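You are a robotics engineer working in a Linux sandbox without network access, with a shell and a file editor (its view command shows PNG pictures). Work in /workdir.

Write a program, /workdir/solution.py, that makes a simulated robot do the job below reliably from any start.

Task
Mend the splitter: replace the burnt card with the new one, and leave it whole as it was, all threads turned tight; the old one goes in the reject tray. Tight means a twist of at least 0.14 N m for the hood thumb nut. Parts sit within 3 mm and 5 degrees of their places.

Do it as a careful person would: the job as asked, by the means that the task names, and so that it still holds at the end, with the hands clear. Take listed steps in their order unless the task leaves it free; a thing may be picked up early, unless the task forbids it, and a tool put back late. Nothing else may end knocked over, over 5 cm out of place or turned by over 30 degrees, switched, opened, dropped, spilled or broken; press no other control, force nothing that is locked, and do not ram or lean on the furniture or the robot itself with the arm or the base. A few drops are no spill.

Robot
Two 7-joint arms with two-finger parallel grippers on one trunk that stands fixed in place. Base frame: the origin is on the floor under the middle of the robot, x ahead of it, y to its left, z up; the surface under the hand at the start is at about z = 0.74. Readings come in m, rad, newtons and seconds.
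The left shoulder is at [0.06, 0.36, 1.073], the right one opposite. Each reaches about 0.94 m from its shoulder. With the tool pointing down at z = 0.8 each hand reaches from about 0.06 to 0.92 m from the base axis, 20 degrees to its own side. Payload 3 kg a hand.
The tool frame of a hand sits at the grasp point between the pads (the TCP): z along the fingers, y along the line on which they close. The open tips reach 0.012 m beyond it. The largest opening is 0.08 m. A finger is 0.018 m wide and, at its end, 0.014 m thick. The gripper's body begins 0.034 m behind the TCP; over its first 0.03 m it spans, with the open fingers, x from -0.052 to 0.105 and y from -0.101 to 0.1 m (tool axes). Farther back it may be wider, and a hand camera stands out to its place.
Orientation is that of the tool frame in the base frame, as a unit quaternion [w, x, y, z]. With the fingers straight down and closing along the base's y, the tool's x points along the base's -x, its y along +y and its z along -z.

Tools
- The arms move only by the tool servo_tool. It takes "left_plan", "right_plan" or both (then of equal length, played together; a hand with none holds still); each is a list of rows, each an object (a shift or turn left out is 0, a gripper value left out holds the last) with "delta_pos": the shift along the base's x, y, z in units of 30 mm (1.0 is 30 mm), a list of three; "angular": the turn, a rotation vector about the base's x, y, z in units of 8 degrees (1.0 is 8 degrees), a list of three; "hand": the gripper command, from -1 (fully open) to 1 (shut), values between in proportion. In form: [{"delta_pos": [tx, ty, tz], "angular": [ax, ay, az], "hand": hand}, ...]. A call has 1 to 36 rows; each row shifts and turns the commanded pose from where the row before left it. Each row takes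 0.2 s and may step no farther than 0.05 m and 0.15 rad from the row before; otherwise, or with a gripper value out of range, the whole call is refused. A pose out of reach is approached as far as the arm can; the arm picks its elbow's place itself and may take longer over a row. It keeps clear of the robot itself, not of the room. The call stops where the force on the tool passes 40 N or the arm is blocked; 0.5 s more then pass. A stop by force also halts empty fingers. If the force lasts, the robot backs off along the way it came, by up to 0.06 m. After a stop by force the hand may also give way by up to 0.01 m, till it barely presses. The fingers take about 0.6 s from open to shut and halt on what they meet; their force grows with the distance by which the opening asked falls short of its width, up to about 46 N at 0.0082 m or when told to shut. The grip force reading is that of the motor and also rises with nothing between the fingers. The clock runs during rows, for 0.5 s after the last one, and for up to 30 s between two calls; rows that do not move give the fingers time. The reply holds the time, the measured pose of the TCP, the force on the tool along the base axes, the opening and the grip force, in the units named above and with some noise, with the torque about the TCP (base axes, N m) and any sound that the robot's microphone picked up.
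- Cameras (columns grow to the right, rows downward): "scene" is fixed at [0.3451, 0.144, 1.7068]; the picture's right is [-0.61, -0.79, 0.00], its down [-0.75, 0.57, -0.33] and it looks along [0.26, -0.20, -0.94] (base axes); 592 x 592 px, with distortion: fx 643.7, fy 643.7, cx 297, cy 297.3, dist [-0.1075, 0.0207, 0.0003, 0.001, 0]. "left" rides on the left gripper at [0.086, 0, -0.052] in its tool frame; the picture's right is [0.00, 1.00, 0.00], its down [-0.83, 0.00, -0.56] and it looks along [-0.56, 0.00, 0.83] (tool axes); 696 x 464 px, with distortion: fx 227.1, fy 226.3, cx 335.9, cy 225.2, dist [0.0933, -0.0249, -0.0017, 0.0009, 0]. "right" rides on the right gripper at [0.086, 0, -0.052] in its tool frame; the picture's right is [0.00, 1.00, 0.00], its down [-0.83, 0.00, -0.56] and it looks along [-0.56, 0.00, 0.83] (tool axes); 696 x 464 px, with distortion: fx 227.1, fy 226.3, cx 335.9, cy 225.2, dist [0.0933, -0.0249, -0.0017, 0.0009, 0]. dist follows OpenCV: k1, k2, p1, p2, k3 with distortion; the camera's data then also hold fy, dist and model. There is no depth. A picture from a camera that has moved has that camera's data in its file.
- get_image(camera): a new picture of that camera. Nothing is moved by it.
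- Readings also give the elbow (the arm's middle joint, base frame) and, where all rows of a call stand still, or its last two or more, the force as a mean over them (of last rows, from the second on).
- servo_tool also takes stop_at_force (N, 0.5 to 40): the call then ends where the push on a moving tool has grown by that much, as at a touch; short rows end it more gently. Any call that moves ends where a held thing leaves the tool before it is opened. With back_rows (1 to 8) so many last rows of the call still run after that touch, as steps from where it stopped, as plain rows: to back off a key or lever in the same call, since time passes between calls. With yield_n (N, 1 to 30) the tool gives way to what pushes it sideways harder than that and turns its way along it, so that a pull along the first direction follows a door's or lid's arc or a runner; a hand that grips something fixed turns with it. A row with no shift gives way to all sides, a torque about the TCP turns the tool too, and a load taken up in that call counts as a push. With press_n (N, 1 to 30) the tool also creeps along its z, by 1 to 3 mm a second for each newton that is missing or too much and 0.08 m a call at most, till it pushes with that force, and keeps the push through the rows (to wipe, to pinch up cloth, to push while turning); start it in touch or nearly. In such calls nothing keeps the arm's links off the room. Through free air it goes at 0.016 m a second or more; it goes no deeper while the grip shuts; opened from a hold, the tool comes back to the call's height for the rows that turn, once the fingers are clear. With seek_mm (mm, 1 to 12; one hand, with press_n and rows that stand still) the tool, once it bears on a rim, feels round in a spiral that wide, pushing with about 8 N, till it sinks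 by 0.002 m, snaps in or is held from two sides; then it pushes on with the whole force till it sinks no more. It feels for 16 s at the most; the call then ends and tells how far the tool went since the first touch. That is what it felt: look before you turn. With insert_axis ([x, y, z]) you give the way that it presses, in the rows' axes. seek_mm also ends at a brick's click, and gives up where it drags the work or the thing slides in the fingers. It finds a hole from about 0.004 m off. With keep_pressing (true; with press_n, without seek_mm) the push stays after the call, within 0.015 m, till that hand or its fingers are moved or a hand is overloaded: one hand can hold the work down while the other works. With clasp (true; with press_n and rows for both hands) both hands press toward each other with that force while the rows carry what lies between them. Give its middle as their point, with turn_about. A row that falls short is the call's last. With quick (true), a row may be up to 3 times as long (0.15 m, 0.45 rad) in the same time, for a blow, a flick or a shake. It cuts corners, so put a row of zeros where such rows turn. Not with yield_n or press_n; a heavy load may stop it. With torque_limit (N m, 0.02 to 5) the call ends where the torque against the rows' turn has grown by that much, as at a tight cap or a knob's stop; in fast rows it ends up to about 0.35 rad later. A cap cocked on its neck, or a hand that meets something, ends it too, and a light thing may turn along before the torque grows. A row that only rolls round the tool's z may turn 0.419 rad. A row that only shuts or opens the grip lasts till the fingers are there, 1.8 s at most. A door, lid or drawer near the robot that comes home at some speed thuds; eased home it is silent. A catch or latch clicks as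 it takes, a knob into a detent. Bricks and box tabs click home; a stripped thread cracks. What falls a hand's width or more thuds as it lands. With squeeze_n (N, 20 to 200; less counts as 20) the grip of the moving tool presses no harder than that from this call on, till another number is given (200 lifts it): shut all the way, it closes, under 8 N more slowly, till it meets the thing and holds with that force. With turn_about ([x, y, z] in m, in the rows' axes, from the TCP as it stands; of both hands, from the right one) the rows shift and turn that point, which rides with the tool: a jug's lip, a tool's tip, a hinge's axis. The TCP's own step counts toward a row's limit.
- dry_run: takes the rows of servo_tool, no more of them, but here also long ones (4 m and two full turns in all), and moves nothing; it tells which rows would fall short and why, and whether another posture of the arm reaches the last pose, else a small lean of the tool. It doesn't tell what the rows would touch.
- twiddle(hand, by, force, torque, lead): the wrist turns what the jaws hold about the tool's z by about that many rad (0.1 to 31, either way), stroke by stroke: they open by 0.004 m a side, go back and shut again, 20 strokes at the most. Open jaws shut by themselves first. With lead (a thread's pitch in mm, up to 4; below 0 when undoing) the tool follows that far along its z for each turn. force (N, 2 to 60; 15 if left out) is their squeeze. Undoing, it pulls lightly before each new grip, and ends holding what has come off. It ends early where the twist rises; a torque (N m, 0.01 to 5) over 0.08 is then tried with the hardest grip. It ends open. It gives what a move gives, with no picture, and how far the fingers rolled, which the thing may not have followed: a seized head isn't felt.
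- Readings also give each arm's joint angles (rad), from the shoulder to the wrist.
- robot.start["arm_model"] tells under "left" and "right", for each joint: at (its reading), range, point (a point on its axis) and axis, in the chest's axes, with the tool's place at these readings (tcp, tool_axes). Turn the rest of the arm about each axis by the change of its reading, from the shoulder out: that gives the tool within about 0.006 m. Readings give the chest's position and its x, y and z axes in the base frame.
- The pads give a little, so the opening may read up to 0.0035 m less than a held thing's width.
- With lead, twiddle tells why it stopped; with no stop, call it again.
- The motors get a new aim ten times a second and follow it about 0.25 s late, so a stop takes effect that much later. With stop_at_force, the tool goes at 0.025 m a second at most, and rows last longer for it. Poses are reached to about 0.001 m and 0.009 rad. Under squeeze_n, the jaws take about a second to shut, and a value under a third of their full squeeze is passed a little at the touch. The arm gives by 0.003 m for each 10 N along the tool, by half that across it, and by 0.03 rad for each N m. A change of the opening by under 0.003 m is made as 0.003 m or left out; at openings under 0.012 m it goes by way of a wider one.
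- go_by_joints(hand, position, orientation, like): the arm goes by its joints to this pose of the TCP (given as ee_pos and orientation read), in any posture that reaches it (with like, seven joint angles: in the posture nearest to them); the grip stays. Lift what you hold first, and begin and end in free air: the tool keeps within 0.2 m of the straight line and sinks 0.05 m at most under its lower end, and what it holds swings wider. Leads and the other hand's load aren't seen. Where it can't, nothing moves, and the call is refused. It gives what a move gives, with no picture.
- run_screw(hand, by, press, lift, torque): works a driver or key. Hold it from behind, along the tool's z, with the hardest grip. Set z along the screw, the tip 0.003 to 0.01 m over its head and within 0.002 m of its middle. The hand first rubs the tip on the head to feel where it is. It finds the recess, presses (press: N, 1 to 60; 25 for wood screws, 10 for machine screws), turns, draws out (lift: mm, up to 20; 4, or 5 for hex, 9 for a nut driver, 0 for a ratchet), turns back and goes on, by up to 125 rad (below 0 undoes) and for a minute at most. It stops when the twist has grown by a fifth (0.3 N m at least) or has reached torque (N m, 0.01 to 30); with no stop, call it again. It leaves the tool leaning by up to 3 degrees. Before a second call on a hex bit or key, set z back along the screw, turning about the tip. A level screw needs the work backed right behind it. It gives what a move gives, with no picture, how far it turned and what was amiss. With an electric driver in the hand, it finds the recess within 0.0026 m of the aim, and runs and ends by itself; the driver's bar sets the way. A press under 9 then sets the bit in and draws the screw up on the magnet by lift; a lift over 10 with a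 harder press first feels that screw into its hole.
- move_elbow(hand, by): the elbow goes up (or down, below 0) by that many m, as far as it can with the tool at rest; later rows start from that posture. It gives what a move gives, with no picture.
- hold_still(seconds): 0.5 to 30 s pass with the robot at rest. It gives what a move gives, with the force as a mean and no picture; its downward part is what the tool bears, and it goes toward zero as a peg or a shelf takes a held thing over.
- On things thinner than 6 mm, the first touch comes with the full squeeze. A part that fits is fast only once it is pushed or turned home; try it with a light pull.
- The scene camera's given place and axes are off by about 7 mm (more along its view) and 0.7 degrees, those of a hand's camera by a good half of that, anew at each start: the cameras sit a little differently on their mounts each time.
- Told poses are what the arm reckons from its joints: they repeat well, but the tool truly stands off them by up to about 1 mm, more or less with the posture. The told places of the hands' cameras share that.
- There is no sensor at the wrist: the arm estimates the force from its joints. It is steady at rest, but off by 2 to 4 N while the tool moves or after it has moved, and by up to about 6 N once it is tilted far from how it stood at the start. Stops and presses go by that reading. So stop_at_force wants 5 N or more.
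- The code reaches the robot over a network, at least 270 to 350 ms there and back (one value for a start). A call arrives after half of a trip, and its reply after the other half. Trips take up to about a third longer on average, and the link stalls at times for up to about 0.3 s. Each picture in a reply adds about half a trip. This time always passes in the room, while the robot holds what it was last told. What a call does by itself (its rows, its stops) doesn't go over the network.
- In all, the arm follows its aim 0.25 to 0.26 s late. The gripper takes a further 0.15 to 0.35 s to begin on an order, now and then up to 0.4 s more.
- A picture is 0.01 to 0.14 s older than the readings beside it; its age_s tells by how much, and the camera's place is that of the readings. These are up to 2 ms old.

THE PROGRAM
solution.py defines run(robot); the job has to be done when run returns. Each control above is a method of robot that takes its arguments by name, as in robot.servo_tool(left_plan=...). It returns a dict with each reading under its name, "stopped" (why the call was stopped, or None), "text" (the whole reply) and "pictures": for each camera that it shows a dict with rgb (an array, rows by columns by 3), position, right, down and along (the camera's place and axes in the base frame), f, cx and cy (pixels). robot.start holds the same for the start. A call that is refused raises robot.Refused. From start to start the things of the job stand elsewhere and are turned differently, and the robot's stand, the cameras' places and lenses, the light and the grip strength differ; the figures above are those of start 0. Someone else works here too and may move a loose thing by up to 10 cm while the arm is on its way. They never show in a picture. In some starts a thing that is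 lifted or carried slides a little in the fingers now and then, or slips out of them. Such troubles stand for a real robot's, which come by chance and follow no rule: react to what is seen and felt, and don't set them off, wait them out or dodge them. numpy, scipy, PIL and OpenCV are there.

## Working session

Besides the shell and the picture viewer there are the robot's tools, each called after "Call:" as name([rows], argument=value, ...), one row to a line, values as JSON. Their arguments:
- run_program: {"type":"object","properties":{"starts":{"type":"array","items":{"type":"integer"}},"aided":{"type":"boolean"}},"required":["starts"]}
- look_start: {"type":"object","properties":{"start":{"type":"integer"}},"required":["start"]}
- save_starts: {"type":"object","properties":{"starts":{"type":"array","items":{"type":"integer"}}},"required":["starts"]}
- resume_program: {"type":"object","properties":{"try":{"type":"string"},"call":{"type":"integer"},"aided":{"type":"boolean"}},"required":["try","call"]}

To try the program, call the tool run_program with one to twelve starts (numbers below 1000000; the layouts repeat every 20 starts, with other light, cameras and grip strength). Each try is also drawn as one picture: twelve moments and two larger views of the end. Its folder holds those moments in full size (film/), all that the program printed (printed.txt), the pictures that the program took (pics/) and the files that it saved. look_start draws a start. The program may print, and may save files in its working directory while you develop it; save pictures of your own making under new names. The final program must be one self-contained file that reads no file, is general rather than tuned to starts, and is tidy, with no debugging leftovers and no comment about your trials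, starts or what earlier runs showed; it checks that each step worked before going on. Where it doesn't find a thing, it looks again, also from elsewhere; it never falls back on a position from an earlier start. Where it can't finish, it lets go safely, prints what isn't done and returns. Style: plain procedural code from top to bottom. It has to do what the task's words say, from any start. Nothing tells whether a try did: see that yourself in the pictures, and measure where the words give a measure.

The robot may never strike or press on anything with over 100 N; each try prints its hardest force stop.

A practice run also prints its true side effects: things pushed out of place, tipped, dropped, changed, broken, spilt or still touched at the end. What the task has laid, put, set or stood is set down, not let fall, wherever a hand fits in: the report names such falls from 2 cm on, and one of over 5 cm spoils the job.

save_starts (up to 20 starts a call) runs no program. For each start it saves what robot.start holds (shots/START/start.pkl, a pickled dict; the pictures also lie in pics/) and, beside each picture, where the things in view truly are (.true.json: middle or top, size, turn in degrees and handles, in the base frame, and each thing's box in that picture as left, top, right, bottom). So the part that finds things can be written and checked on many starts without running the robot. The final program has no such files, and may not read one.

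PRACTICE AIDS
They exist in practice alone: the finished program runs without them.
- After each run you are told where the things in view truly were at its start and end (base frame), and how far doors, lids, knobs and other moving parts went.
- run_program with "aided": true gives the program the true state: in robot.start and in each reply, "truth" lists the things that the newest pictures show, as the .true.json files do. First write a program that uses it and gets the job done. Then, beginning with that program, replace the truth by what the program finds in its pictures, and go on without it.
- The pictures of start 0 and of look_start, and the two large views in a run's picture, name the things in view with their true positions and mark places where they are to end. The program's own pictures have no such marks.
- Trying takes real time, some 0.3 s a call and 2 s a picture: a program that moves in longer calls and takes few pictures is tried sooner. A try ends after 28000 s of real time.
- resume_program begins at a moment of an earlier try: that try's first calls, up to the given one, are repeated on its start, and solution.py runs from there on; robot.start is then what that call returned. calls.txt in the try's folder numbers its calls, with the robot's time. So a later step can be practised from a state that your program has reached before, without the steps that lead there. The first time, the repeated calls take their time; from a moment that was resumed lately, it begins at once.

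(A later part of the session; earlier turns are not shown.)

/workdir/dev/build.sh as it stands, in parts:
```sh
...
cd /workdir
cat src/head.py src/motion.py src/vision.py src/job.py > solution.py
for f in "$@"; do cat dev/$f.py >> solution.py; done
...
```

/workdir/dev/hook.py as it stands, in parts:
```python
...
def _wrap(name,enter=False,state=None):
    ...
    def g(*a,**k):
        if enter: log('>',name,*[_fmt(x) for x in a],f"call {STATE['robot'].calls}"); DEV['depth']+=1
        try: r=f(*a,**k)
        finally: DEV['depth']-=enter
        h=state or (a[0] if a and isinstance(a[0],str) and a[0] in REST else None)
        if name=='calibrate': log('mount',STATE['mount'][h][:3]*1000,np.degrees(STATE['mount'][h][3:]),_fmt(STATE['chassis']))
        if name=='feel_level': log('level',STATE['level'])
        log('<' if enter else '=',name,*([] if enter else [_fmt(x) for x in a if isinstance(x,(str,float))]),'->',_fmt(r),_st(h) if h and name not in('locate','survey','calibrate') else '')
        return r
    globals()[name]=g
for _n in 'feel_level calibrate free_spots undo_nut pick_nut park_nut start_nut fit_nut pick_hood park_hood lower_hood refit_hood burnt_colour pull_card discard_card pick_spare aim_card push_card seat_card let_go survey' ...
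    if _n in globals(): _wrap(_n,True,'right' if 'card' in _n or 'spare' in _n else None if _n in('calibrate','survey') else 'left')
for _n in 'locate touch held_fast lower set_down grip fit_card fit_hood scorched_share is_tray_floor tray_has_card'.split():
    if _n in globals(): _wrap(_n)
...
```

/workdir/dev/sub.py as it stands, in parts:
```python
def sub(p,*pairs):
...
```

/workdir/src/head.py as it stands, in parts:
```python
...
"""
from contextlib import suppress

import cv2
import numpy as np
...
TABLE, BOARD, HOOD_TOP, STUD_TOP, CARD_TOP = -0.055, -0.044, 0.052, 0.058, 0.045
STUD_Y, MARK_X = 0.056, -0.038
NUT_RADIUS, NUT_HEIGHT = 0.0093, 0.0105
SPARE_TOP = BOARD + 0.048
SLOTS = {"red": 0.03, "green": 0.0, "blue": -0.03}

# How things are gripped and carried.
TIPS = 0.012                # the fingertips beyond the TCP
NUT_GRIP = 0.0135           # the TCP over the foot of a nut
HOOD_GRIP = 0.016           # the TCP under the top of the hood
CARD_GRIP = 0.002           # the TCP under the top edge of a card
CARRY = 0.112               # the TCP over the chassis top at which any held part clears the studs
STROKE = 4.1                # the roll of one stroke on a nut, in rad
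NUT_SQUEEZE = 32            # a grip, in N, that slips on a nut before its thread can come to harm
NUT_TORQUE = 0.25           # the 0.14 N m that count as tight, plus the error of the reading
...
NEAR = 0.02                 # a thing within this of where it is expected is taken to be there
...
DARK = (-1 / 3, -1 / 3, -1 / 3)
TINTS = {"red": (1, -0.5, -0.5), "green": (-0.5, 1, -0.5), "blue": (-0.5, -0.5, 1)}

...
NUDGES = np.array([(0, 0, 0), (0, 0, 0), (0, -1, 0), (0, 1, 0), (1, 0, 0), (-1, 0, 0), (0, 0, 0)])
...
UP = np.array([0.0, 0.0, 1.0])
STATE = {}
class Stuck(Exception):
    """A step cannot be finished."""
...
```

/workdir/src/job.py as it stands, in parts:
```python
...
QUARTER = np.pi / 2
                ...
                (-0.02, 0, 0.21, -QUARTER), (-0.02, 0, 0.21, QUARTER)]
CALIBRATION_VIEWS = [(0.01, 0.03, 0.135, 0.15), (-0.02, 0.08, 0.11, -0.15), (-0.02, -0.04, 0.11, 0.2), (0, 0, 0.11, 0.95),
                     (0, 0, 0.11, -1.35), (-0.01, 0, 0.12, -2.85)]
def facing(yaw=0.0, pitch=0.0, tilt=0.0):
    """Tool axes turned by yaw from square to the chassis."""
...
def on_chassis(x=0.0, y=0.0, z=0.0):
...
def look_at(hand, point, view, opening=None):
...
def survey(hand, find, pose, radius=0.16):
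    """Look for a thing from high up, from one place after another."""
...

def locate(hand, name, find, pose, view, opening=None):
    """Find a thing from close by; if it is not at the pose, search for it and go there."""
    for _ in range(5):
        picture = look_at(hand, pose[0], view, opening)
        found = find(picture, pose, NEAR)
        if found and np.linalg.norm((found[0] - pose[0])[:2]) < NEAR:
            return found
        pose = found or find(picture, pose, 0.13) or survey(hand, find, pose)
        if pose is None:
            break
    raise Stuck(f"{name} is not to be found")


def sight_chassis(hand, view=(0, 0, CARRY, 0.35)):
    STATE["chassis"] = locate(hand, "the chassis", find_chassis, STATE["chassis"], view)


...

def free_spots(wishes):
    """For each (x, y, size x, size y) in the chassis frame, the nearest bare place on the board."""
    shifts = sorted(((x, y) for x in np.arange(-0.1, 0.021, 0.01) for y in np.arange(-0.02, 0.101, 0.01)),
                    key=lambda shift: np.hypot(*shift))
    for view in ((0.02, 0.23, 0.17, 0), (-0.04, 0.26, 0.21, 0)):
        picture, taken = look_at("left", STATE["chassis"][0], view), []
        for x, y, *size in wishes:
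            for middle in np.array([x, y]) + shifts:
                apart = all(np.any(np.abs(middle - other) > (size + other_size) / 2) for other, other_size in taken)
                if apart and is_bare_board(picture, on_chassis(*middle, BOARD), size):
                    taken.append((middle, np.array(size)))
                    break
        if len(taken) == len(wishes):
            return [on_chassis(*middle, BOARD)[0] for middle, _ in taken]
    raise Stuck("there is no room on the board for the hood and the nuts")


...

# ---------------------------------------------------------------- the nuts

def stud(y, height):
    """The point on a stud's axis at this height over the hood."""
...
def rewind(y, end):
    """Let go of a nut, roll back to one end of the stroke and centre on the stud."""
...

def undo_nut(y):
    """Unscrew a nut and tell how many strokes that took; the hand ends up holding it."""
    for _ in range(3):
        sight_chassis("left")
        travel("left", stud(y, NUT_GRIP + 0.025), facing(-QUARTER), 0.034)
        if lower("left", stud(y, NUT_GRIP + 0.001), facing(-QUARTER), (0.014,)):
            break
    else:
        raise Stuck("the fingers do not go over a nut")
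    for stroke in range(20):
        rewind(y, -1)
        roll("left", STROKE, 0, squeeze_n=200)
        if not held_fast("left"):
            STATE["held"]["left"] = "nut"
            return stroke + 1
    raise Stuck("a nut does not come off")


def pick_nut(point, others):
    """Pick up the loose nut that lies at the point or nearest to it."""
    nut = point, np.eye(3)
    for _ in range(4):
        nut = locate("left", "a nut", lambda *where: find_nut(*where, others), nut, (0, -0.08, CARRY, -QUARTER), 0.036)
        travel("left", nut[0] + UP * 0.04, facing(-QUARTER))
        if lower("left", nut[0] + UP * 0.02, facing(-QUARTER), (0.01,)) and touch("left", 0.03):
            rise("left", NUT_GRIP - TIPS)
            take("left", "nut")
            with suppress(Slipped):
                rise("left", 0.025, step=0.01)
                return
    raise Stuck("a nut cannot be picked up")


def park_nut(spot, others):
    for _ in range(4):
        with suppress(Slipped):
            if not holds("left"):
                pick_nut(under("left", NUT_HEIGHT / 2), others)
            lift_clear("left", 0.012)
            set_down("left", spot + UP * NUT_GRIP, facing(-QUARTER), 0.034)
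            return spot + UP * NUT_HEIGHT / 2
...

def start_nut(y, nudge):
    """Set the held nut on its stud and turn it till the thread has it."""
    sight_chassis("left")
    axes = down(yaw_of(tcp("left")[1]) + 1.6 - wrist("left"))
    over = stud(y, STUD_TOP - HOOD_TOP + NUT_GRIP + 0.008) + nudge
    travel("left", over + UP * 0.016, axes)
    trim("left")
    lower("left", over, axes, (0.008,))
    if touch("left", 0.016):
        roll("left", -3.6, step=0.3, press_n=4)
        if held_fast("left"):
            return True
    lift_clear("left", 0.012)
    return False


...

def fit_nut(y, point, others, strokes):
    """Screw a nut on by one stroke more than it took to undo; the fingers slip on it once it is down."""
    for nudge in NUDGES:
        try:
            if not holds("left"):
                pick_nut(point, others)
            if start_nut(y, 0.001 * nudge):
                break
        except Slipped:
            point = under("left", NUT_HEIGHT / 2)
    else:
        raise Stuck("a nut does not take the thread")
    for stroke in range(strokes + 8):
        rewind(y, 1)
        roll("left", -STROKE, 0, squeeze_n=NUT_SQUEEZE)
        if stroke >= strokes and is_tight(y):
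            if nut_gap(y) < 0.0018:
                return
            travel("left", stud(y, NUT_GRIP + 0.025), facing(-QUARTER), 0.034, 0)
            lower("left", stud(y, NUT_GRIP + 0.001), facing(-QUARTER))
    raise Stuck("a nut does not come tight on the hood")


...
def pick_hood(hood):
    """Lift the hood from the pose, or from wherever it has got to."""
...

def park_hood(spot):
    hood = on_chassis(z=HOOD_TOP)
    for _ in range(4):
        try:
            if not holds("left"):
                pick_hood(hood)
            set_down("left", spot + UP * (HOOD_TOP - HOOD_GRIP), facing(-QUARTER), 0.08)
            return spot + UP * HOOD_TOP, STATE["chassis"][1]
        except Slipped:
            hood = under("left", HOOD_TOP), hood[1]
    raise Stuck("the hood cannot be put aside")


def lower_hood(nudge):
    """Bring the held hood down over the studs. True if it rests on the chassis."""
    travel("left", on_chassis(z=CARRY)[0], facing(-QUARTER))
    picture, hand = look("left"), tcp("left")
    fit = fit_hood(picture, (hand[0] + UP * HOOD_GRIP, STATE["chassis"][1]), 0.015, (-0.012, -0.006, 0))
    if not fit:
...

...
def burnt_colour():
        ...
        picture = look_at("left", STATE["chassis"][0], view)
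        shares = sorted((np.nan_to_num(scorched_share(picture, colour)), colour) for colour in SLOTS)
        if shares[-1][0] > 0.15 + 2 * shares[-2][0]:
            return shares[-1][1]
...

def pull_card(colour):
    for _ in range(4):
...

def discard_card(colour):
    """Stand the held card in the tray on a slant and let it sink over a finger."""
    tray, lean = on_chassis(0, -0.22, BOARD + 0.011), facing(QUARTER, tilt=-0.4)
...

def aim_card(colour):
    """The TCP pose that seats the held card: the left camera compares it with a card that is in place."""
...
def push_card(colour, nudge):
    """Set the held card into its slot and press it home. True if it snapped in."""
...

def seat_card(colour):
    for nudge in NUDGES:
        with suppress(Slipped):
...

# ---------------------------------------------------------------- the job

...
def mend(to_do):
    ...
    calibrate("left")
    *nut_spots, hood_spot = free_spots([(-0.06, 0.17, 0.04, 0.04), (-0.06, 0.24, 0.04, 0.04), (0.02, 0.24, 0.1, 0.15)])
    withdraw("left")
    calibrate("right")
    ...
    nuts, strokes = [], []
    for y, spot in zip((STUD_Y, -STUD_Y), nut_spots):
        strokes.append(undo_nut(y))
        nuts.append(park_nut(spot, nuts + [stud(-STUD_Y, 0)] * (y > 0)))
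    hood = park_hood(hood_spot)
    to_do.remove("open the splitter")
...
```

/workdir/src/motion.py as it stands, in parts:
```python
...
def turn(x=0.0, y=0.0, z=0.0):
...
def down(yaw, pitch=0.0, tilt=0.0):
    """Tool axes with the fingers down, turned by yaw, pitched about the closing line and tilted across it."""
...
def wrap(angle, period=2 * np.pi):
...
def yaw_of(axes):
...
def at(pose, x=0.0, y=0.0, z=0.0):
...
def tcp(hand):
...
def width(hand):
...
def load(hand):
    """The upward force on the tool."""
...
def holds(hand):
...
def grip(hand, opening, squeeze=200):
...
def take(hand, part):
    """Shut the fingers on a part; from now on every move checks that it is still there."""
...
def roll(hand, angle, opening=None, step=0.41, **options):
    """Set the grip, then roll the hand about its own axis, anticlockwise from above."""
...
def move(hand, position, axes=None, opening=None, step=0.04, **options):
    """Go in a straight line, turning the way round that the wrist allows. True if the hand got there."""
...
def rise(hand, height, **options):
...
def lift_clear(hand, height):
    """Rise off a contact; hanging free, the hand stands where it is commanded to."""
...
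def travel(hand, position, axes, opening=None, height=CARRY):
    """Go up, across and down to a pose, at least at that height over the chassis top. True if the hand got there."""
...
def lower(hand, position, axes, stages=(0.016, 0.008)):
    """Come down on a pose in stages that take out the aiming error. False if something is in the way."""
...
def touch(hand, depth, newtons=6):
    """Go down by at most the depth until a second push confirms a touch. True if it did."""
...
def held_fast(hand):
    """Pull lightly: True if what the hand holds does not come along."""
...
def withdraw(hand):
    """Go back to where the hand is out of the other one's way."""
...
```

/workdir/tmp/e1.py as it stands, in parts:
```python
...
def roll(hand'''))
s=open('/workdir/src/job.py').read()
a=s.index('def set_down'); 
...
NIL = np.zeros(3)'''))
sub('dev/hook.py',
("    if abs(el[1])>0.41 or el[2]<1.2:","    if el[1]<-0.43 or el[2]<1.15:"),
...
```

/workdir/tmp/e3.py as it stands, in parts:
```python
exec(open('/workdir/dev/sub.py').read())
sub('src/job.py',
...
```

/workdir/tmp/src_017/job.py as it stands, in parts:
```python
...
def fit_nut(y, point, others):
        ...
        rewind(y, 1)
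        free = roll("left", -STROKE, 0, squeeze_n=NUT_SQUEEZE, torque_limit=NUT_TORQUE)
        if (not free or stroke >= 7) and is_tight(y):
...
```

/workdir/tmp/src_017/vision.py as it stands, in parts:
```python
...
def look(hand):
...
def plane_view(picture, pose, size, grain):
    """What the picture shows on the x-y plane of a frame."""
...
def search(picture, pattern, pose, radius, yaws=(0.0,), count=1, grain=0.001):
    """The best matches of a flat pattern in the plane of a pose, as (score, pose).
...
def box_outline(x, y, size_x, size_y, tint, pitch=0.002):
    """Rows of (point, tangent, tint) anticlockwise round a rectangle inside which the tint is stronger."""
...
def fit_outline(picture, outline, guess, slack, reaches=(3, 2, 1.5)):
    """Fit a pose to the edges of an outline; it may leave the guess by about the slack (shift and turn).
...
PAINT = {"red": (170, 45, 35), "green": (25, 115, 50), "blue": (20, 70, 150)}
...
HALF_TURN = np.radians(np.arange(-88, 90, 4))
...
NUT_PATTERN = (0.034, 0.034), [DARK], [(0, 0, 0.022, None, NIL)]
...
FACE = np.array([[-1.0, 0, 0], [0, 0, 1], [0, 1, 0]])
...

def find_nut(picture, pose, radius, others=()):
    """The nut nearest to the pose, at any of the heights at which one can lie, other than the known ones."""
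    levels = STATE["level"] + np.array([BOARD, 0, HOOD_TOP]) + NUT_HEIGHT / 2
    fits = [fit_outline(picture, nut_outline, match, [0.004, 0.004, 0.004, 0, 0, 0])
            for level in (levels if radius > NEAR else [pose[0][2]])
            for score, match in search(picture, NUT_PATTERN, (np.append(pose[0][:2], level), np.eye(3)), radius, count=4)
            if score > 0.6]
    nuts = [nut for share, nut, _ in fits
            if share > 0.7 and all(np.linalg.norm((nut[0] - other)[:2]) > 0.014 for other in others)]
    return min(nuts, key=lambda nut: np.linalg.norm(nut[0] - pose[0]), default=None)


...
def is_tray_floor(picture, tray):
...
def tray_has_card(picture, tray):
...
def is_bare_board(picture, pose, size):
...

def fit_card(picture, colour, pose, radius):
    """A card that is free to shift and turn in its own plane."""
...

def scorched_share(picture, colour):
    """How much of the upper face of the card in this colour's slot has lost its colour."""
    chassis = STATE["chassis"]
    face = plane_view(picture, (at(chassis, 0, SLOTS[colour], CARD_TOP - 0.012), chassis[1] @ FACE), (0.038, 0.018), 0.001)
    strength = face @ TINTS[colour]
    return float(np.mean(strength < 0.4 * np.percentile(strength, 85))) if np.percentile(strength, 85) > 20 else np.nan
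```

```bash
cd /workdir; cp -r src tmp/src_022; cat > tmp/e4.py <<'EOF'
exec(open('/workdir/dev/sub.py').read())
sub('src/head.py',
('''NUT_SQUEEZE = 32            # a grip, in N, that slips on a nut before its thread can come to harm''',
 '''NUT_SQUEEZE = 20            # a grip, in N, that slips on a seated nut without dragging the chassis round'''),
('''# How things are gripped and carried.''','''# Blocks that the hand keeps out of, as spans in the chassis frame: the table, the board, the chassis, what
# stands on it, and the leaning leaflet behind the board.
KEEP_OUT = [((-1, 1), (-1, 1), (-1, TABLE)), ((-0.095, 0.115), (-0.33, 0.33), (-1, BOARD)),
            ((-0.06, 0.057), (-0.092, 0.092), (-1, 0)), ((-0.031, 0.031), (-0.071, 0.071), (-1, 0.065)),
            ((0.13, 1), (-1, 1), (-1, 0)), ((0.16, 1), (-1, 1), (-1, 0.05)), ((0.19, 1), (-1, 1), (-1, 0.21))]

# How things are gripped and carried.'''))
sub('src/vision.py',
('''def find_nut(picture, pose, radius, others=()):
    """The nut nearest to the pose, at any of the heights at which one can lie, other than the known ones."""
    levels = STATE["level"] + np.array([BOARD, 0, HOOD_TOP]) + NUT_HEIGHT / 2
    fits = [fit_outline(picture, nut_outline, match, [0.004, 0.004, 0.004, 0, 0, 0])
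            for level in (levels if radius > NEAR else [pose[0][2]])
            for score, match in search(picture, NUT_PATTERN, (np.append(pose[0][:2], level), np.eye(3)), radius, count=4)
            if score > 0.6]
    nuts = [nut for share, nut, _ in fits
            if share > 0.7 and all(np.linalg.norm((nut[0] - other)[:2]) > 0.014 for other in others)]
    return min(nuts, key=lambda nut: np.linalg.norm(nut[0] - pose[0]), default=None)
''','''def planes_for(pose, radius, height):
    """Farther from where it is expected, a loose thing may lie on the board, the chassis or the hood."""
    levels = [pose[0][2]] if radius <= NEAR else STATE["level"] + height + np.array([BOARD, 0, HOOD_TOP])
    return [(np.append(pose[0][:2], level), pose[1]) for level in levels]


def nearest_fit(fits, least, pose, others):
    """Of the fits that explain enough of their outline, the pose nearest to this one that is none of the others."""
    poses = [found for share, found, _ in fits
             if share > least and all(np.linalg.norm((found[0] - other)[:2]) > 0.014 for other in others)]
    return min(poses, key=lambda found: np.linalg.norm(found[0] - pose[0]), default=None)


def find_nut(picture, pose, radius, others):
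    return nearest_fit([fit_outline(picture, nut_outline, match, [0.004, 0.004, 0.004, 0, 0, 0])
                        for plane in planes_for(pose, radius, NUT_HEIGHT / 2)
                        for score, match in search(picture, NUT_PATTERN, plane, radius, count=4) if score > 0.6],
                       0.7, pose, others)
'''),
('''def fit_card(picture''','''def find_lying_card(picture, pose, radius, colour, others):
    """The middle of the body of a card that lies flat, with y away from its gold contacts."""
    pattern = (0.06, 0.06), [TINTS[colour]], [(0, 0, 0.044, 0.036, PAINT[colour])]
    outline = box_outline(0, 0, 0.044, 0.036, TINTS[colour])
    card = nearest_fit([fit_outline(picture, outline, match, [0.004, 0.004, 0.004, 0.05, 0.05, 0.08], (4, 2, 1.5))
                        for plane in planes_for(pose, radius, 0.003)
                        for score, match in search(picture, pattern, plane, radius, HALF_TURN, 3) if score > 0.5],
                       0.55, pose, others)
    if card is None:
        return None
    gold = [np.mean(plane_view(picture, (at(card, y=y), card[1]), (0.03, 0.004), 0.001) @ GOLD) for y in (-0.0215, 0.0215)]
    return card[0], turn(z=yaw_of(card[1]) + np.pi * np.argmax(gold))


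def fit_card(picture'''),
('''def scorched_share(picture, colour):
    """How much of the upper face of the card in this colour's slot has lost its colour."""
    chassis = STATE["chassis"]
    face = plane_view(picture, (at(chassis, 0, SLOTS[colour], CARD_TOP - 0.012), chassis[1] @ FACE), (0.038, 0.018), 0.001)
    strength = face @ TINTS[colour]
''','''def dark_share(picture, colour, pose, size):
    """How much of a card's face lacks the card's colour, under a burn or under components."""
    strength = plane_view(picture, pose, size, 0.001) @ TINTS[colour]
'''))
sub('src/head.py',
('''TINTS = {''','''GOLD = (0.5, 0.5, -1)
TINTS = {'''))
s=open('/workdir/src/job.py').read()
def swap(a,b,new):
    global s
    i=s.index(a); j=s.index(b,i+1); s=s[:i]+new+s[j:]
swap('def locate(','def sight_chassis','''def seek(hand, find, pose, view, opening=None):
    """Find a thing from close by; if it is not at the pose, search for it and go there."""
    for _ in range(5):
        picture = look_at(hand, pose[0], view, opening)
        found = find(picture, pose, NEAR)
        if found and np.linalg.norm((found[0] - pose[0])[:2]) < NEAR:
            return found
        pose = found or find(picture, pose, 0.13) or survey(hand, find, pose)
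        if pose is None:
            break
    return None


def locate(hand, name, find, pose, view, opening=None):
    found = seek(hand, find, pose, view, opening)
    if found is None:
        raise Stuck(f"{name} is not to be found")
    return found


''')
swap('def free_spots','# ---------------------------------------------------------------- the nuts','''# ---------------------------------------------------------------- loose parts

def free_spot(x, y, size):
    """The bare place of this size on the board that is nearest to (x, y) in the chassis frame."""
    spots = sorted(((a, b) for a in np.arange(-0.07, 0.051, 0.01) for b in np.arange(0.13 + size[1] / 2, 0.32, 0.01)),
                   key=lambda spot: np.hypot(spot[0] - x, spot[1] - y))
    for view in ((0.02, 0.23, 0.17, 0), (-0.04, 0.26, 0.21, 0), (0, 0.14, 0.17, -QUARTER)):
        picture = look_at("left", STATE["chassis"][0], view)
        for spot in spots:
            if is_bare_board(picture, on_chassis(*spot, BOARD), size):
                return on_chassis(*spot, BOARD)[0]
    raise Stuck("there is no room on the board to put a part aside")


def set_down(hand, position, axes, opening):
    """Carry the held part till the TCP is about at the position, feel for the ground and let go."""
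    travel(hand, position + UP * 0.02, axes)
    if not touch(hand, 0.04):
        raise Stuck(f"there is no ground under the {holds(hand)}")
    grip(hand, opening)
    lift_clear(hand, 0.02)


def under(hand, height):
    """The point under the hand at this height over the board."""
    return np.append(tcp(hand)[0][:2], STATE["level"] + BOARD + height)


def is_clear(position, axes, opening):
    """Whether the fingers, the gripper's body and the wrist stay out of everything that stands about."""
    blocks = [((-0.009, 0.009), (side * opening / 2, side * (opening / 2 + 0.016)), (-0.03, -0.004)) for side in (1, -1)]
    blocks += [((-0.052, 0.105), (-0.1, 0.1), (-0.064, -0.034)), ((-0.06, 0.06), (-0.06, 0.06), (-0.3, -0.064))]
    points = np.vstack([np.reshape(np.meshgrid(*[np.linspace(*span, 15) for span in block]), (3, -1)).T for block in blocks])
    points = (position + points @ axes.T - STATE["chassis"][0]) @ STATE["chassis"][1]
    return not any(np.all((low < points) & (points < high), 1).any() for low, high in np.transpose(KEEP_OUT, (0, 2, 1)))


def pick_up(part, point, opening, yaws, skip):
    """Take a low part off the ground with the left hand, by the first grasp that fits after skipping so many.

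    Gives the yaw and pitch of the grasp, or None if it missed.
    """
    grasps = [(yaw, pitch) for pitch in (0, -0.35, -0.7) for yaw in yaws
              if is_clear(point - 0.01 * facing(yaw, pitch)[:, 2], facing(yaw, pitch), opening)]
    if not grasps:
        raise Stuck(f"the hand does not fit where the {part} lies")
    grasp = grasps[skip % len(grasps)]
    axes = facing(*grasp)
    position = point - 0.008 * axes[:, 2]
    if travel("left", position + UP * 0.032, axes, opening) and lower("left", position + UP * 0.012, axes, (0.01,)):
        if touch("left", 0.03):
            rise("left", NUT_GRIP - TIPS if part == "nut" else 0)
            take("left", part)
            with suppress(Slipped):
                rise("left", 0.025, step=0.01)
                return grasp
    return None


''')
swap('def undo_nut','def start_nut','''def undo_nut(y):
    """Unscrew a nut and tell how many strokes that took; the hand ends up holding it."""
    for _ in range(4):
        sight_chassis("left")
        travel("left", stud(y, NUT_GRIP + 0.025), facing(-QUARTER), 0.034)
        if lower("left", stud(y, NUT_GRIP + 0.001), facing(-QUARTER), (0.014,)):
            grip("left", 0, NUT_SQUEEZE)
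            if abs(width("left") - 2 * NUT_RADIUS) < 0.002:
                break
            grip("left", 0.034)
    else:
        raise Stuck("the fingers do not get hold of a nut")
    for stroke in range(20):
        rewind(y, -1)
        roll("left", STROKE, 0, squeeze_n=200)
        if not held_fast("left"):
            STATE["held"]["left"] = "nut"
            return stroke + 1
    raise Stuck("a nut does not come off")


def pick_nut(point, others):
    """Pick up the loose nut that lies at the point or nearest to it. True if it sits square in the fingers."""
    nut = point, np.eye(3)
    for attempt in range(6):
        nut = locate("left", "a nut", partial(find_nut, others=others), nut, FROM_ABOVE, 0.036)
        grasp = pick_up("nut", nut[0], 0.036, np.radians([-90, -45, -135, 0, -180, 45, 90, 135]), attempt // 2)
        if grasp:
            return grasp[1] == 0
    raise Stuck("a nut cannot be picked up")


def park_nut(others):
    """Put the held nut down on the board and tell where."""
    for _ in range(4):
        with suppress(Slipped):
            if not holds("left"):
                pick_nut(under("left", NUT_HEIGHT / 2), others)
            lift_clear("left", 0.012)
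            spot = free_spot(-0.06, 0.17, (0.06, 0.07))
            set_down("left", spot + UP * NUT_GRIP, facing(-QUARTER), 0.034)
            return spot + UP * NUT_HEIGHT / 2
    raise Stuck("a nut cannot be put aside")


''')
swap('def fit_nut','        rewind(y, 1)','''def fit_nut(y, point, others, strokes):
    """Screw a nut on by as many strokes as it took to undo, then on till it is tight and down on the hood."""
    for nudge in NUDGES:
        try:
            if pick_nut(point, others) and start_nut(y, 0.001 * nudge):
                break
            point = park_nut(others)
        except Slipped:
            point = under("left", NUT_HEIGHT / 2)
    else:
        raise Stuck("a nut does not take the thread")
    for stroke in range(1, strokes + 8):
''')
s=s.replace('''roll("left", -STROKE, 0, squeeze_n=NUT_SQUEEZE)''','''roll("left", -STROKE, 0, squeeze_n=NUT_SQUEEZE, torque_limit=NUT_TORQUE)''')
swap('def park_hood','def lower_hood','''def park_hood(spot):
    """Put the hood from the chassis or from the hand down at a spot on the board, and tell its pose."""
    hood = on_chassis(z=HOOD_TOP)
    for _ in range(4):
        try:
            if not holds("left"):
                pick_hood(hood)
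            set_down("left", spot + UP * (HOOD_TOP - HOOD_GRIP), facing(-QUARTER), 0.08)
            return spot + UP * HOOD_TOP, STATE["chassis"][1]
        except Slipped:
            hood = under("left", HOOD_TOP), hood[1]
    raise Stuck("the hood cannot be put aside")


''')
s=s.replace('''        shares = sorted((np.nan_to_num(scorched_share(picture, colour)), colour) for colour in SLOTS)
''','''        faces = {colour: (on_chassis(0, y, CARD_TOP - 0.012)[0], STATE["chassis"][1] @ FACE) for colour, y in SLOTS.items()}
        shares = sorted((dark_share(picture, colour, face, (0.038, 0.018)), colour) for colour, face in faces.items())
''')
swap('def pull_card','def aim_card','''def hand_over(bare_up):
    """Stand the card that the left hand holds by its edges upright, and take its top edge with the right one."""
    travel("left", on_chassis(-0.12, 0.04, 0.15)[0], facing(-1.1))
    move("left", STATE["aim"]["left"][0], facing(-1.1, -QUARTER))
    hold = at(tcp("left"), CARD_GRIP - 0.024, 0, 0.01)
    axes = facing(QUARTER - 1.1 + (0 if bare_up else np.pi))
    travel("right", hold + UP * 0.03, axes, 0.02)
    if not lower("right", hold, axes, (0.016,)):
        raise Stuck("the hands do not meet over the card")
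    take("right", "card")
    grip("left", 0.07)
    move("left", at(tcp("left"), 0.02, 0, -0.07), step=0.02)
    withdraw("left")


def recover_card(colour, point, others):
    """Pick a fallen card up by its edges, turning it on the board first if need be, and pass it to the right hand."""
    withdraw("right")
    card = point, np.eye(3)
    for attempt in range(8):
        card = locate("left", "the fallen card", partial(find_lying_card, colour=colour, others=others), card, FROM_ABOVE)
        bare_up = dark_share(look("left"), colour, card, (0.036, 0.028)) < 0.05
        right_yaw = yaw_of(card[1]) - yaw_of(STATE["chassis"][1]) + QUARTER
        grasp = pick_up("card", at(card, y=-0.006), 0.06, right_yaw + np.array([0, 2, 1, 3]) * QUARTER, attempt // 2)
        try:
            if grasp == (right_yaw, 0):
                return hand_over(bare_up)
            if grasp:
                card = free_spot(-0.04, 0.17, (0.06, 0.06)), card[1]
                set_down("left", card[0] + UP * TIPS, facing(wrap(grasp[0] - right_yaw) / 2 - 1.1, grasp[1] / 2), 0.06)
        except Slipped:
            card = under("left", 0), card[1]
            withdraw("right")
    raise Stuck("the fallen card cannot be picked up")


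def pull_card(colour):
    for _ in range(4):
        sight_chassis("right")
        hold = on_chassis(0, SLOTS[colour], CARD_TOP - CARD_GRIP)[0]
        travel("right", hold + UP * 0.03, facing(), 0.014)
        if lower("right", hold, facing(), (0.02, 0.008)):
            take("right", "card")
            before = load("right")
            with suppress(Slipped):
                rise("right", 0.012, step=0.003)
                if load("right") > before - 9:
                    return
                touch("right", 0.014)
        grip("right", 0.014)
    raise Stuck("the burnt card does not come out")


def lay_in_tray(tray):
    """Stand the held card in the tray on a slant and let it sink over a finger."""
    travel("right", at(tray, 0.004, 0, 0.05), facing(QUARTER, tilt=-0.4))
    if touch("right", 0.04) and is_tray_floor(look("right"), tray):
        grip("right", 0.02)
        move("right", at((tcp("right")[0], tray[1]), -0.018, 0, -0.014), step=0.004, stop_at_force=6)
    lift_clear("right", 0.03)


def discard_card(colour):
    """Put the held card in the reject tray and tell where it lies."""
    tray, lost = on_chassis(0, -0.22, BOARD + 0.011), None
    for _ in range(8):
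        try:
            tray = locate("right", "the reject tray", find_tray, tray, (0.03 if holds("right") else 0.05, 0, CARRY, 0))
            if holds("right"):
                lay_in_tray(tray)
            elif tray_has_card(look("right"), tray):
                return tray[0]
            else:
                recover_card(colour, tray[0] - UP * 0.008 if lost is None else lost, [])
        except Slipped:
            lost = under("right", 0.003)
    raise Stuck("the burnt card is not in the tray")


def pick_spare(colour):
    """Take the new card out of its holder. False if it does not stand there."""
    spare = on_chassis(0, -0.15, SPARE_TOP)
    for _ in range(4):
        spare = seek("right", partial(find_spare, colour=colour), spare, (0.01, 0.06, CARRY, 0), 0.014)
        if spare is None:
            return False
        axes = down(yaw_of(spare[1]))
        travel("right", spare[0] + UP * 0.03, axes)
        if lower("right", spare[0] - UP * CARD_GRIP, axes, (0.02, 0.008)):
            take("right", "card")
            with suppress(Slipped):
                rise("right", 0.03, step=0.008)
                return True
        grip("right", 0.014)
    raise Stuck("the new card cannot be picked up")


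''')
swap('def seat_card','# ---------------------------------------------------------------- the job','''def seat_card(colour, burnt):
    lost = on_chassis(0, -0.15, BOARD + 0.003)[0]
    for nudge in NUDGES:
        try:
            if not holds("right") and not pick_spare(colour):
                withdraw("left")
                recover_card(colour, lost, [burnt])
            if push_card(colour, 0.0007 * nudge):
                return
        except Slipped:
            lost = under("right", 0.003)
    raise Stuck("the new card does not snap into its slot")


''')
open('/workdir/src/job.py','w').write(s)
sub('src/job.py',
('''    *nut_spots, hood_spot = free_spots([(-0.06, 0.17, 0.04, 0.04), (-0.06, 0.24, 0.04, 0.04), (0.02, 0.24, 0.1, 0.15)])
''',''),
('''    for y, spot in zip((STUD_Y, -STUD_Y), nut_spots):
''','''    for y in (STUD_Y, -STUD_Y):
'''),
('park_nut(spot, nuts +','park_nut(nuts +'),
('park_hood(hood_spot)','park_hood(free_spot(0.02, 0.24, (0.1, 0.15)))'),
('''    discard_card(colour)
''','''    burnt = discard_card(colour)
'''),
('''    seat_card(colour)
''','''    seat_card(colour, burnt)
'''),
('''CALIBRATION_VIEWS =''','''FROM_ABOVE = 0, -0.08, CARRY, -QUARTER
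CALIBRATION_VIEWS ='''))
sub('src/vision.py',("> 20 else np.nan","> 20 else 0.0"))
sub('src/head.py',('from contextlib import suppress\n','from contextlib import suppress\nfrom functools import partial\n'))
sub('dev/hook.py',("free_spots undo_nut","free_spot pick_up recover_card hand_over lay_in_tray undo_nut"),("'locate touch","'seek dark_share touch"),("('locate','survey'","('seek','survey'"))
EOF
python tmp/e4.py; dev/build.sh hook; grep -n "> push_card\|> discard\|> seat_card\|> park_nut\|> start_nut\|> lower_hood\|> refit" runs/022_start102/log.txt | cut -c1-120
```

```text
1185 solution.py
59: 195.7  > park_nut [555.1 289.3 750.9] [[614.8  63.4 846.9]] call 105
78: 313.4  > park_nut [555.2 359.3 750.9] [[555.1 289.3 756.1]] call 157
110: 390.5  > discard_card green call 200
123: 423.5  > seat_card green call 221
131: 441.3    > push_card green [0. 0. 0.] call 234
145: 474.3  > refit_hood [635.2 359.2 802.9]r[-0.  -0.  -0.2] call 253
155: 497.2    > lower_hood [0. 0. 0.] call 265
174: 536.4    > start_nut 0.0560 [0. 0. 0.] call 290
201: 690.1    > start_nut -0.0560 [0. 0. 0.] call 361
```

```bash
cd /workdir && ls && wc -l src/*.py dev/hook.py && cat src/head.py src/motion.py
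```

```text
__pycache__
dev
pics
runs
shots
solution.py
src
start0
tmp
   64 src/head.py
  577 src/job.py
  176 src/motion.py
  290 src/vision.py
   78 dev/hook.py
 1185 total
"""Mend the splitter: open it, swap the burnt card for the new one, close it and tighten the nuts.

The left hand works the nuts and the hood, the right hand the cards. A pose is a pair (position, axes) in the
base frame. The chassis frame has its origin in the middle of the chassis top, y along the row of studs and
the colour marks on its -x side.
"""
from contextlib import suppress
from functools import partial

import cv2
import numpy as np
from scipy.ndimage import gaussian_filter1d
from scipy.optimize import least_squares
from scipy.spatial.transform import Rotation

REST = {"left": np.array([0.42, 0.34, 1.07]), "right": np.array([0.42, -0.27, 1.07])}
TABLE_Z = 0.74

# Sizes of the parts in m; heights count from the chassis top.
TABLE, BOARD, HOOD_TOP, STUD_TOP, CARD_TOP = -0.055, -0.044, 0.052, 0.058, 0.045
STUD_Y, MARK_X = 0.056, -0.038
NUT_RADIUS, NUT_HEIGHT = 0.0093, 0.0105
SPARE_TOP = BOARD + 0.048
SLOTS = {"red": 0.03, "green": 0.0, "blue": -0.03}

# Blocks that the hand keeps out of, as spans in the chassis frame: the table, the board, the chassis, what
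# stands on it, and the leaning leaflet behind the board.
KEEP_OUT = [((-1, 1), (-1, 1), (-1, TABLE)), ((-0.095, 0.115), (-0.33, 0.33), (-1, BOARD)),
            ((-0.06, 0.057), (-0.092, 0.092), (-1, 0)), ((-0.031, 0.031), (-0.071, 0.071), (-1, 0.065)),
            ((0.13, 1), (-1, 1), (-1, 0)), ((0.16, 1), (-1, 1), (-1, 0.05)), ((0.19, 1), (-1, 1), (-1, 0.21))]

# How things are gripped and carried.
TIPS = 0.012                # the fingertips beyond the TCP
NUT_GRIP = 0.0135           # the TCP over the foot of a nut
HOOD_GRIP = 0.016           # the TCP under the top of the hood
CARD_GRIP = 0.002           # the TCP under the top edge of a card
CARRY = 0.112               # the TCP over the chassis top at which any held part clears the studs
STROKE = 4.1                # the roll of one stroke on a nut, in rad
NUT_SQUEEZE = 20            # a grip, in N, that slips on a seated nut without dragging the chassis round
NUT_TORQUE = 0.25           # the 0.14 N m that count as tight, plus the error of the reading
THINNEST = {"nut": 0.008, "hood": 0.05, "card": 0.0001}     # the least opening on a part that is held
NEAR = 0.02                 # a thing within this of where it is expected is taken to be there

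# Weights on red, green and blue that bring out a kind of surface.
DARK = (-1 / 3, -1 / 3, -1 / 3)
GOLD = (0.5, 0.5, -1)
TINTS = {"red": (1, -0.5, -0.5), "green": (-0.5, 1, -0.5), "blue": (-0.5, -0.5, 1)}

# How the aim is shifted from one attempt at fitting a part to the next.
NUDGES = np.array([(0, 0, 0), (0, 0, 0), (0, -1, 0), (0, 1, 0), (1, 0, 0), (-1, 0, 0), (0, 0, 0)])

NIL = np.zeros(3)
UP = np.array([0.0, 0.0, 1.0])
STATE = {}


class Stuck(Exception):
    """A step cannot be finished."""


class Slipped(Exception):
    """The fingers have lost the part that they held."""


# ---------------------------------------------------------------- poses and readings

def turn(x=0.0, y=0.0, z=0.0):
    return Rotation.from_rotvec([x, y, z]).as_matrix()


def down(yaw, pitch=0.0, tilt=0.0):
    """Tool axes with the fingers down, turned by yaw, pitched about the closing line and tilted across it."""
    return turn(z=yaw) @ turn(tilt, pitch) @ np.diag([-1.0, 1.0, -1.0])


def wrap(angle, period=2 * np.pi):
    return (angle + period / 2) % period - period / 2


def yaw_of(axes):
    return np.arctan2(-axes[0, 1], axes[1, 1])


def at(pose, x=0.0, y=0.0, z=0.0):
    return pose[0] + pose[1] @ [x, y, z]


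def within(pose, point):
    return pose[1].T @ (point - pose[0])


def tcp(hand):
    w, x, y, z = STATE["reading"][hand + "_orientation"]
    return np.array(STATE["reading"][hand + "_ee_pos"]), Rotation.from_quat([x, y, z, w]).as_matrix()


def width(hand):
    return STATE["reading"][hand + "_grip_width"]


def load(hand):
    """The upward force on the tool."""
    return STATE["reading"][hand + "_force"][2]


def holds(hand):
    return STATE["held"][hand]


def wrist(hand):
    """How far the wrist is turned from the middle of its range, anticlockwise from above."""
    angle = STATE["reading"][hand + "_joint angles"][6] - np.mean(STATE["model"][hand]["range"][6])
    return angle if hand == "left" else -angle


# ---------------------------------------------------------------- moving

def play(hand, steps, opening=None, **options):
    """Run (shift, turn) steps and keep track of the commanded pose. True if all of them were made."""
    rows = [{"delta_pos": (way / 0.03).tolist(), "angular": (swing / np.radians(8)).tolist()} for way, swing in steps]
    if opening is not None:
        rows[0]["hand"] = float(np.clip(1 - opening / 0.04, -1, 1))
        STATE["held"][hand] = None
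    reading = STATE["reading"] = STATE["robot"].servo_tool(**{hand + "_plan": rows}, **options)
    STATE["sounds"] += "".join(line for line in reading["text"].splitlines() if line.startswith("heard"))
    if holds(hand) and ("left the tool" in reading["text"] or width(hand) < THINNEST[holds(hand)]):
        STATE["held"][hand], STATE["aim"][hand] = None, tcp(hand)
        raise Slipped
    position, axes = STATE["aim"][hand]
    way = np.sum([way for way, _ in steps], axis=0)
    if reading["stopped"] and "stop_at_force" in options and "row's line" in reading["stopped"] and way.any():
        STATE["aim"][hand] = position + way * (way @ (tcp(hand)[0] - position)) / (way @ way), axes
        return False
    if reading["stopped"] or "out of reach" in reading["text"] or "press_n" in options:
        STATE["aim"][hand] = tcp(hand)
        return False
    for _, swing in steps:
        axes = turn(*swing) @ axes
    STATE["aim"][hand] = position + way, axes
    return True


def grip(hand, opening, squeeze=200):
    play(hand, [(NIL, NIL)], opening, squeeze_n=squeeze)


def take(hand, part):
    """Shut the fingers on a part; from now on every move checks that it is still there."""
    grip(hand, 0)
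    STATE["held"][hand] = part


def roll(hand, angle, opening=None, step=0.41, **options):
    """Set the grip, then roll the hand about its own axis, anticlockwise from above."""
    count = int(abs(angle) / step) + 1
    steps = [(NIL, -STATE["aim"][hand][1][:, 2] * angle / count)] * count
    return play(hand, [(NIL, NIL)] + steps, opening, **options)


def move(hand, position, axes=None, opening=None, step=0.04, **options):
    """Go in a straight line, turning the way round that the wrist allows. True if the hand got there."""
    start, start_axes = STATE["aim"][hand]
    way, change = position - start, np.eye(3) if axes is None else axes @ start_axes.T
    quaternion = Rotation.from_matrix(change).as_quat()
    twist = wrap(2 * np.arctan2(quaternion[2], quaternion[3]))
    if abs(twist) > 0.2:
        twist = wrap(twist + wrist(hand)) - wrist(hand)
    swing = Rotation.from_matrix(change @ turn(z=-twist)).as_rotvec()
    count = int(max(1, np.ceil(np.linalg.norm(way) / step), np.ceil((abs(twist) + np.linalg.norm(swing)) / 0.14)))
    turns = [turn(*swing * i / count) @ turn(z=twist * i / count) for i in range(count + 1)]
    steps = [(way / count, Rotation.from_matrix(b @ a.T).as_rotvec()) for a, b in zip(turns, turns[1:])]
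    return all(play(hand, steps[i:i + 36], opening, **options) for i in range(0, count, 36))


def rise(hand, height, **options):
    return move(hand, STATE["aim"][hand][0] + UP * height, **options)


def lift_clear(hand, height):
    """Rise off a contact; hanging free, the hand stands where it is commanded to."""
    rise(hand, height, step=0.005)
    STATE["aim"][hand] = tcp(hand)


def trim(hand):
    """While the hand hangs free, draw the record of its commanded pose toward where it is measured."""
    (position, axes), (now, now_axes) = STATE["aim"][hand], tcp(hand)
    swing = Rotation.from_matrix(now_axes @ axes.T).as_rotvec()
    STATE["aim"][hand] = position + 0.6 * (now - position) * [1, 1, 0.5], turn(*0.6 * swing) @ axes


def travel(hand, position, axes, opening=None, height=CARRY):
    """Go up, across and down to a pose, at least at that height over the chassis top. True if the hand got there."""
    level = STATE["level"] + height
    if STATE["aim"][hand][0][2] < level - 0.003:
        rise(hand, level - STATE["aim"][hand][0][2], step=0.025)
    across = move(hand, np.append(position[:2], max(position[2], level)), axes, opening)
    return across and (position[2] > level - 0.001 or move(hand, position, axes, step=0.025))


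def lower(hand, position, axes, stages=(0.016, 0.008)):
    """Come down on a pose in stages that take out the aiming error. False if something is in the way."""
    for height in stages:
        if STATE["aim"][hand][0][2] > position[2] + height + 0.002:
            if not move(hand, position + UP * height, axes, step=0.005, stop_at_force=12):
                return False
            trim(hand)
    return move(hand, position, axes, step=0.004, stop_at_force=12)


def touch(hand, depth, newtons=6):
    """Go down by at most the depth until a second push confirms a touch. True if it did."""
    floor, last = tcp(hand)[0][2] - depth, np.inf
    while tcp(hand)[0][2] > floor + 0.001:
        if rise(hand, min(floor - STATE["aim"][hand][0][2], -0.003), step=0.002, stop_at_force=newtons):
            return False
        if last - tcp(hand)[0][2] < 0.001:
            return True
        last = tcp(hand)[0][2]
    return False


def held_fast(hand):
    """Pull lightly: True if what the hand holds does not come along."""
    start = tcp(hand)[0][2]
    for _ in range(3):
        before = tcp(hand)[0][2]
        rise(hand, 0.005, step=0.0025, stop_at_force=6)
        if tcp(hand)[0][2] - start > 0.003:
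            return False
        if tcp(hand)[0][2] - before < 0.001:
            break
    return True


def withdraw(hand):
    """Go back to where the hand is out of the other one's way."""
    travel(hand, REST[hand], down(0), 0.08)
```

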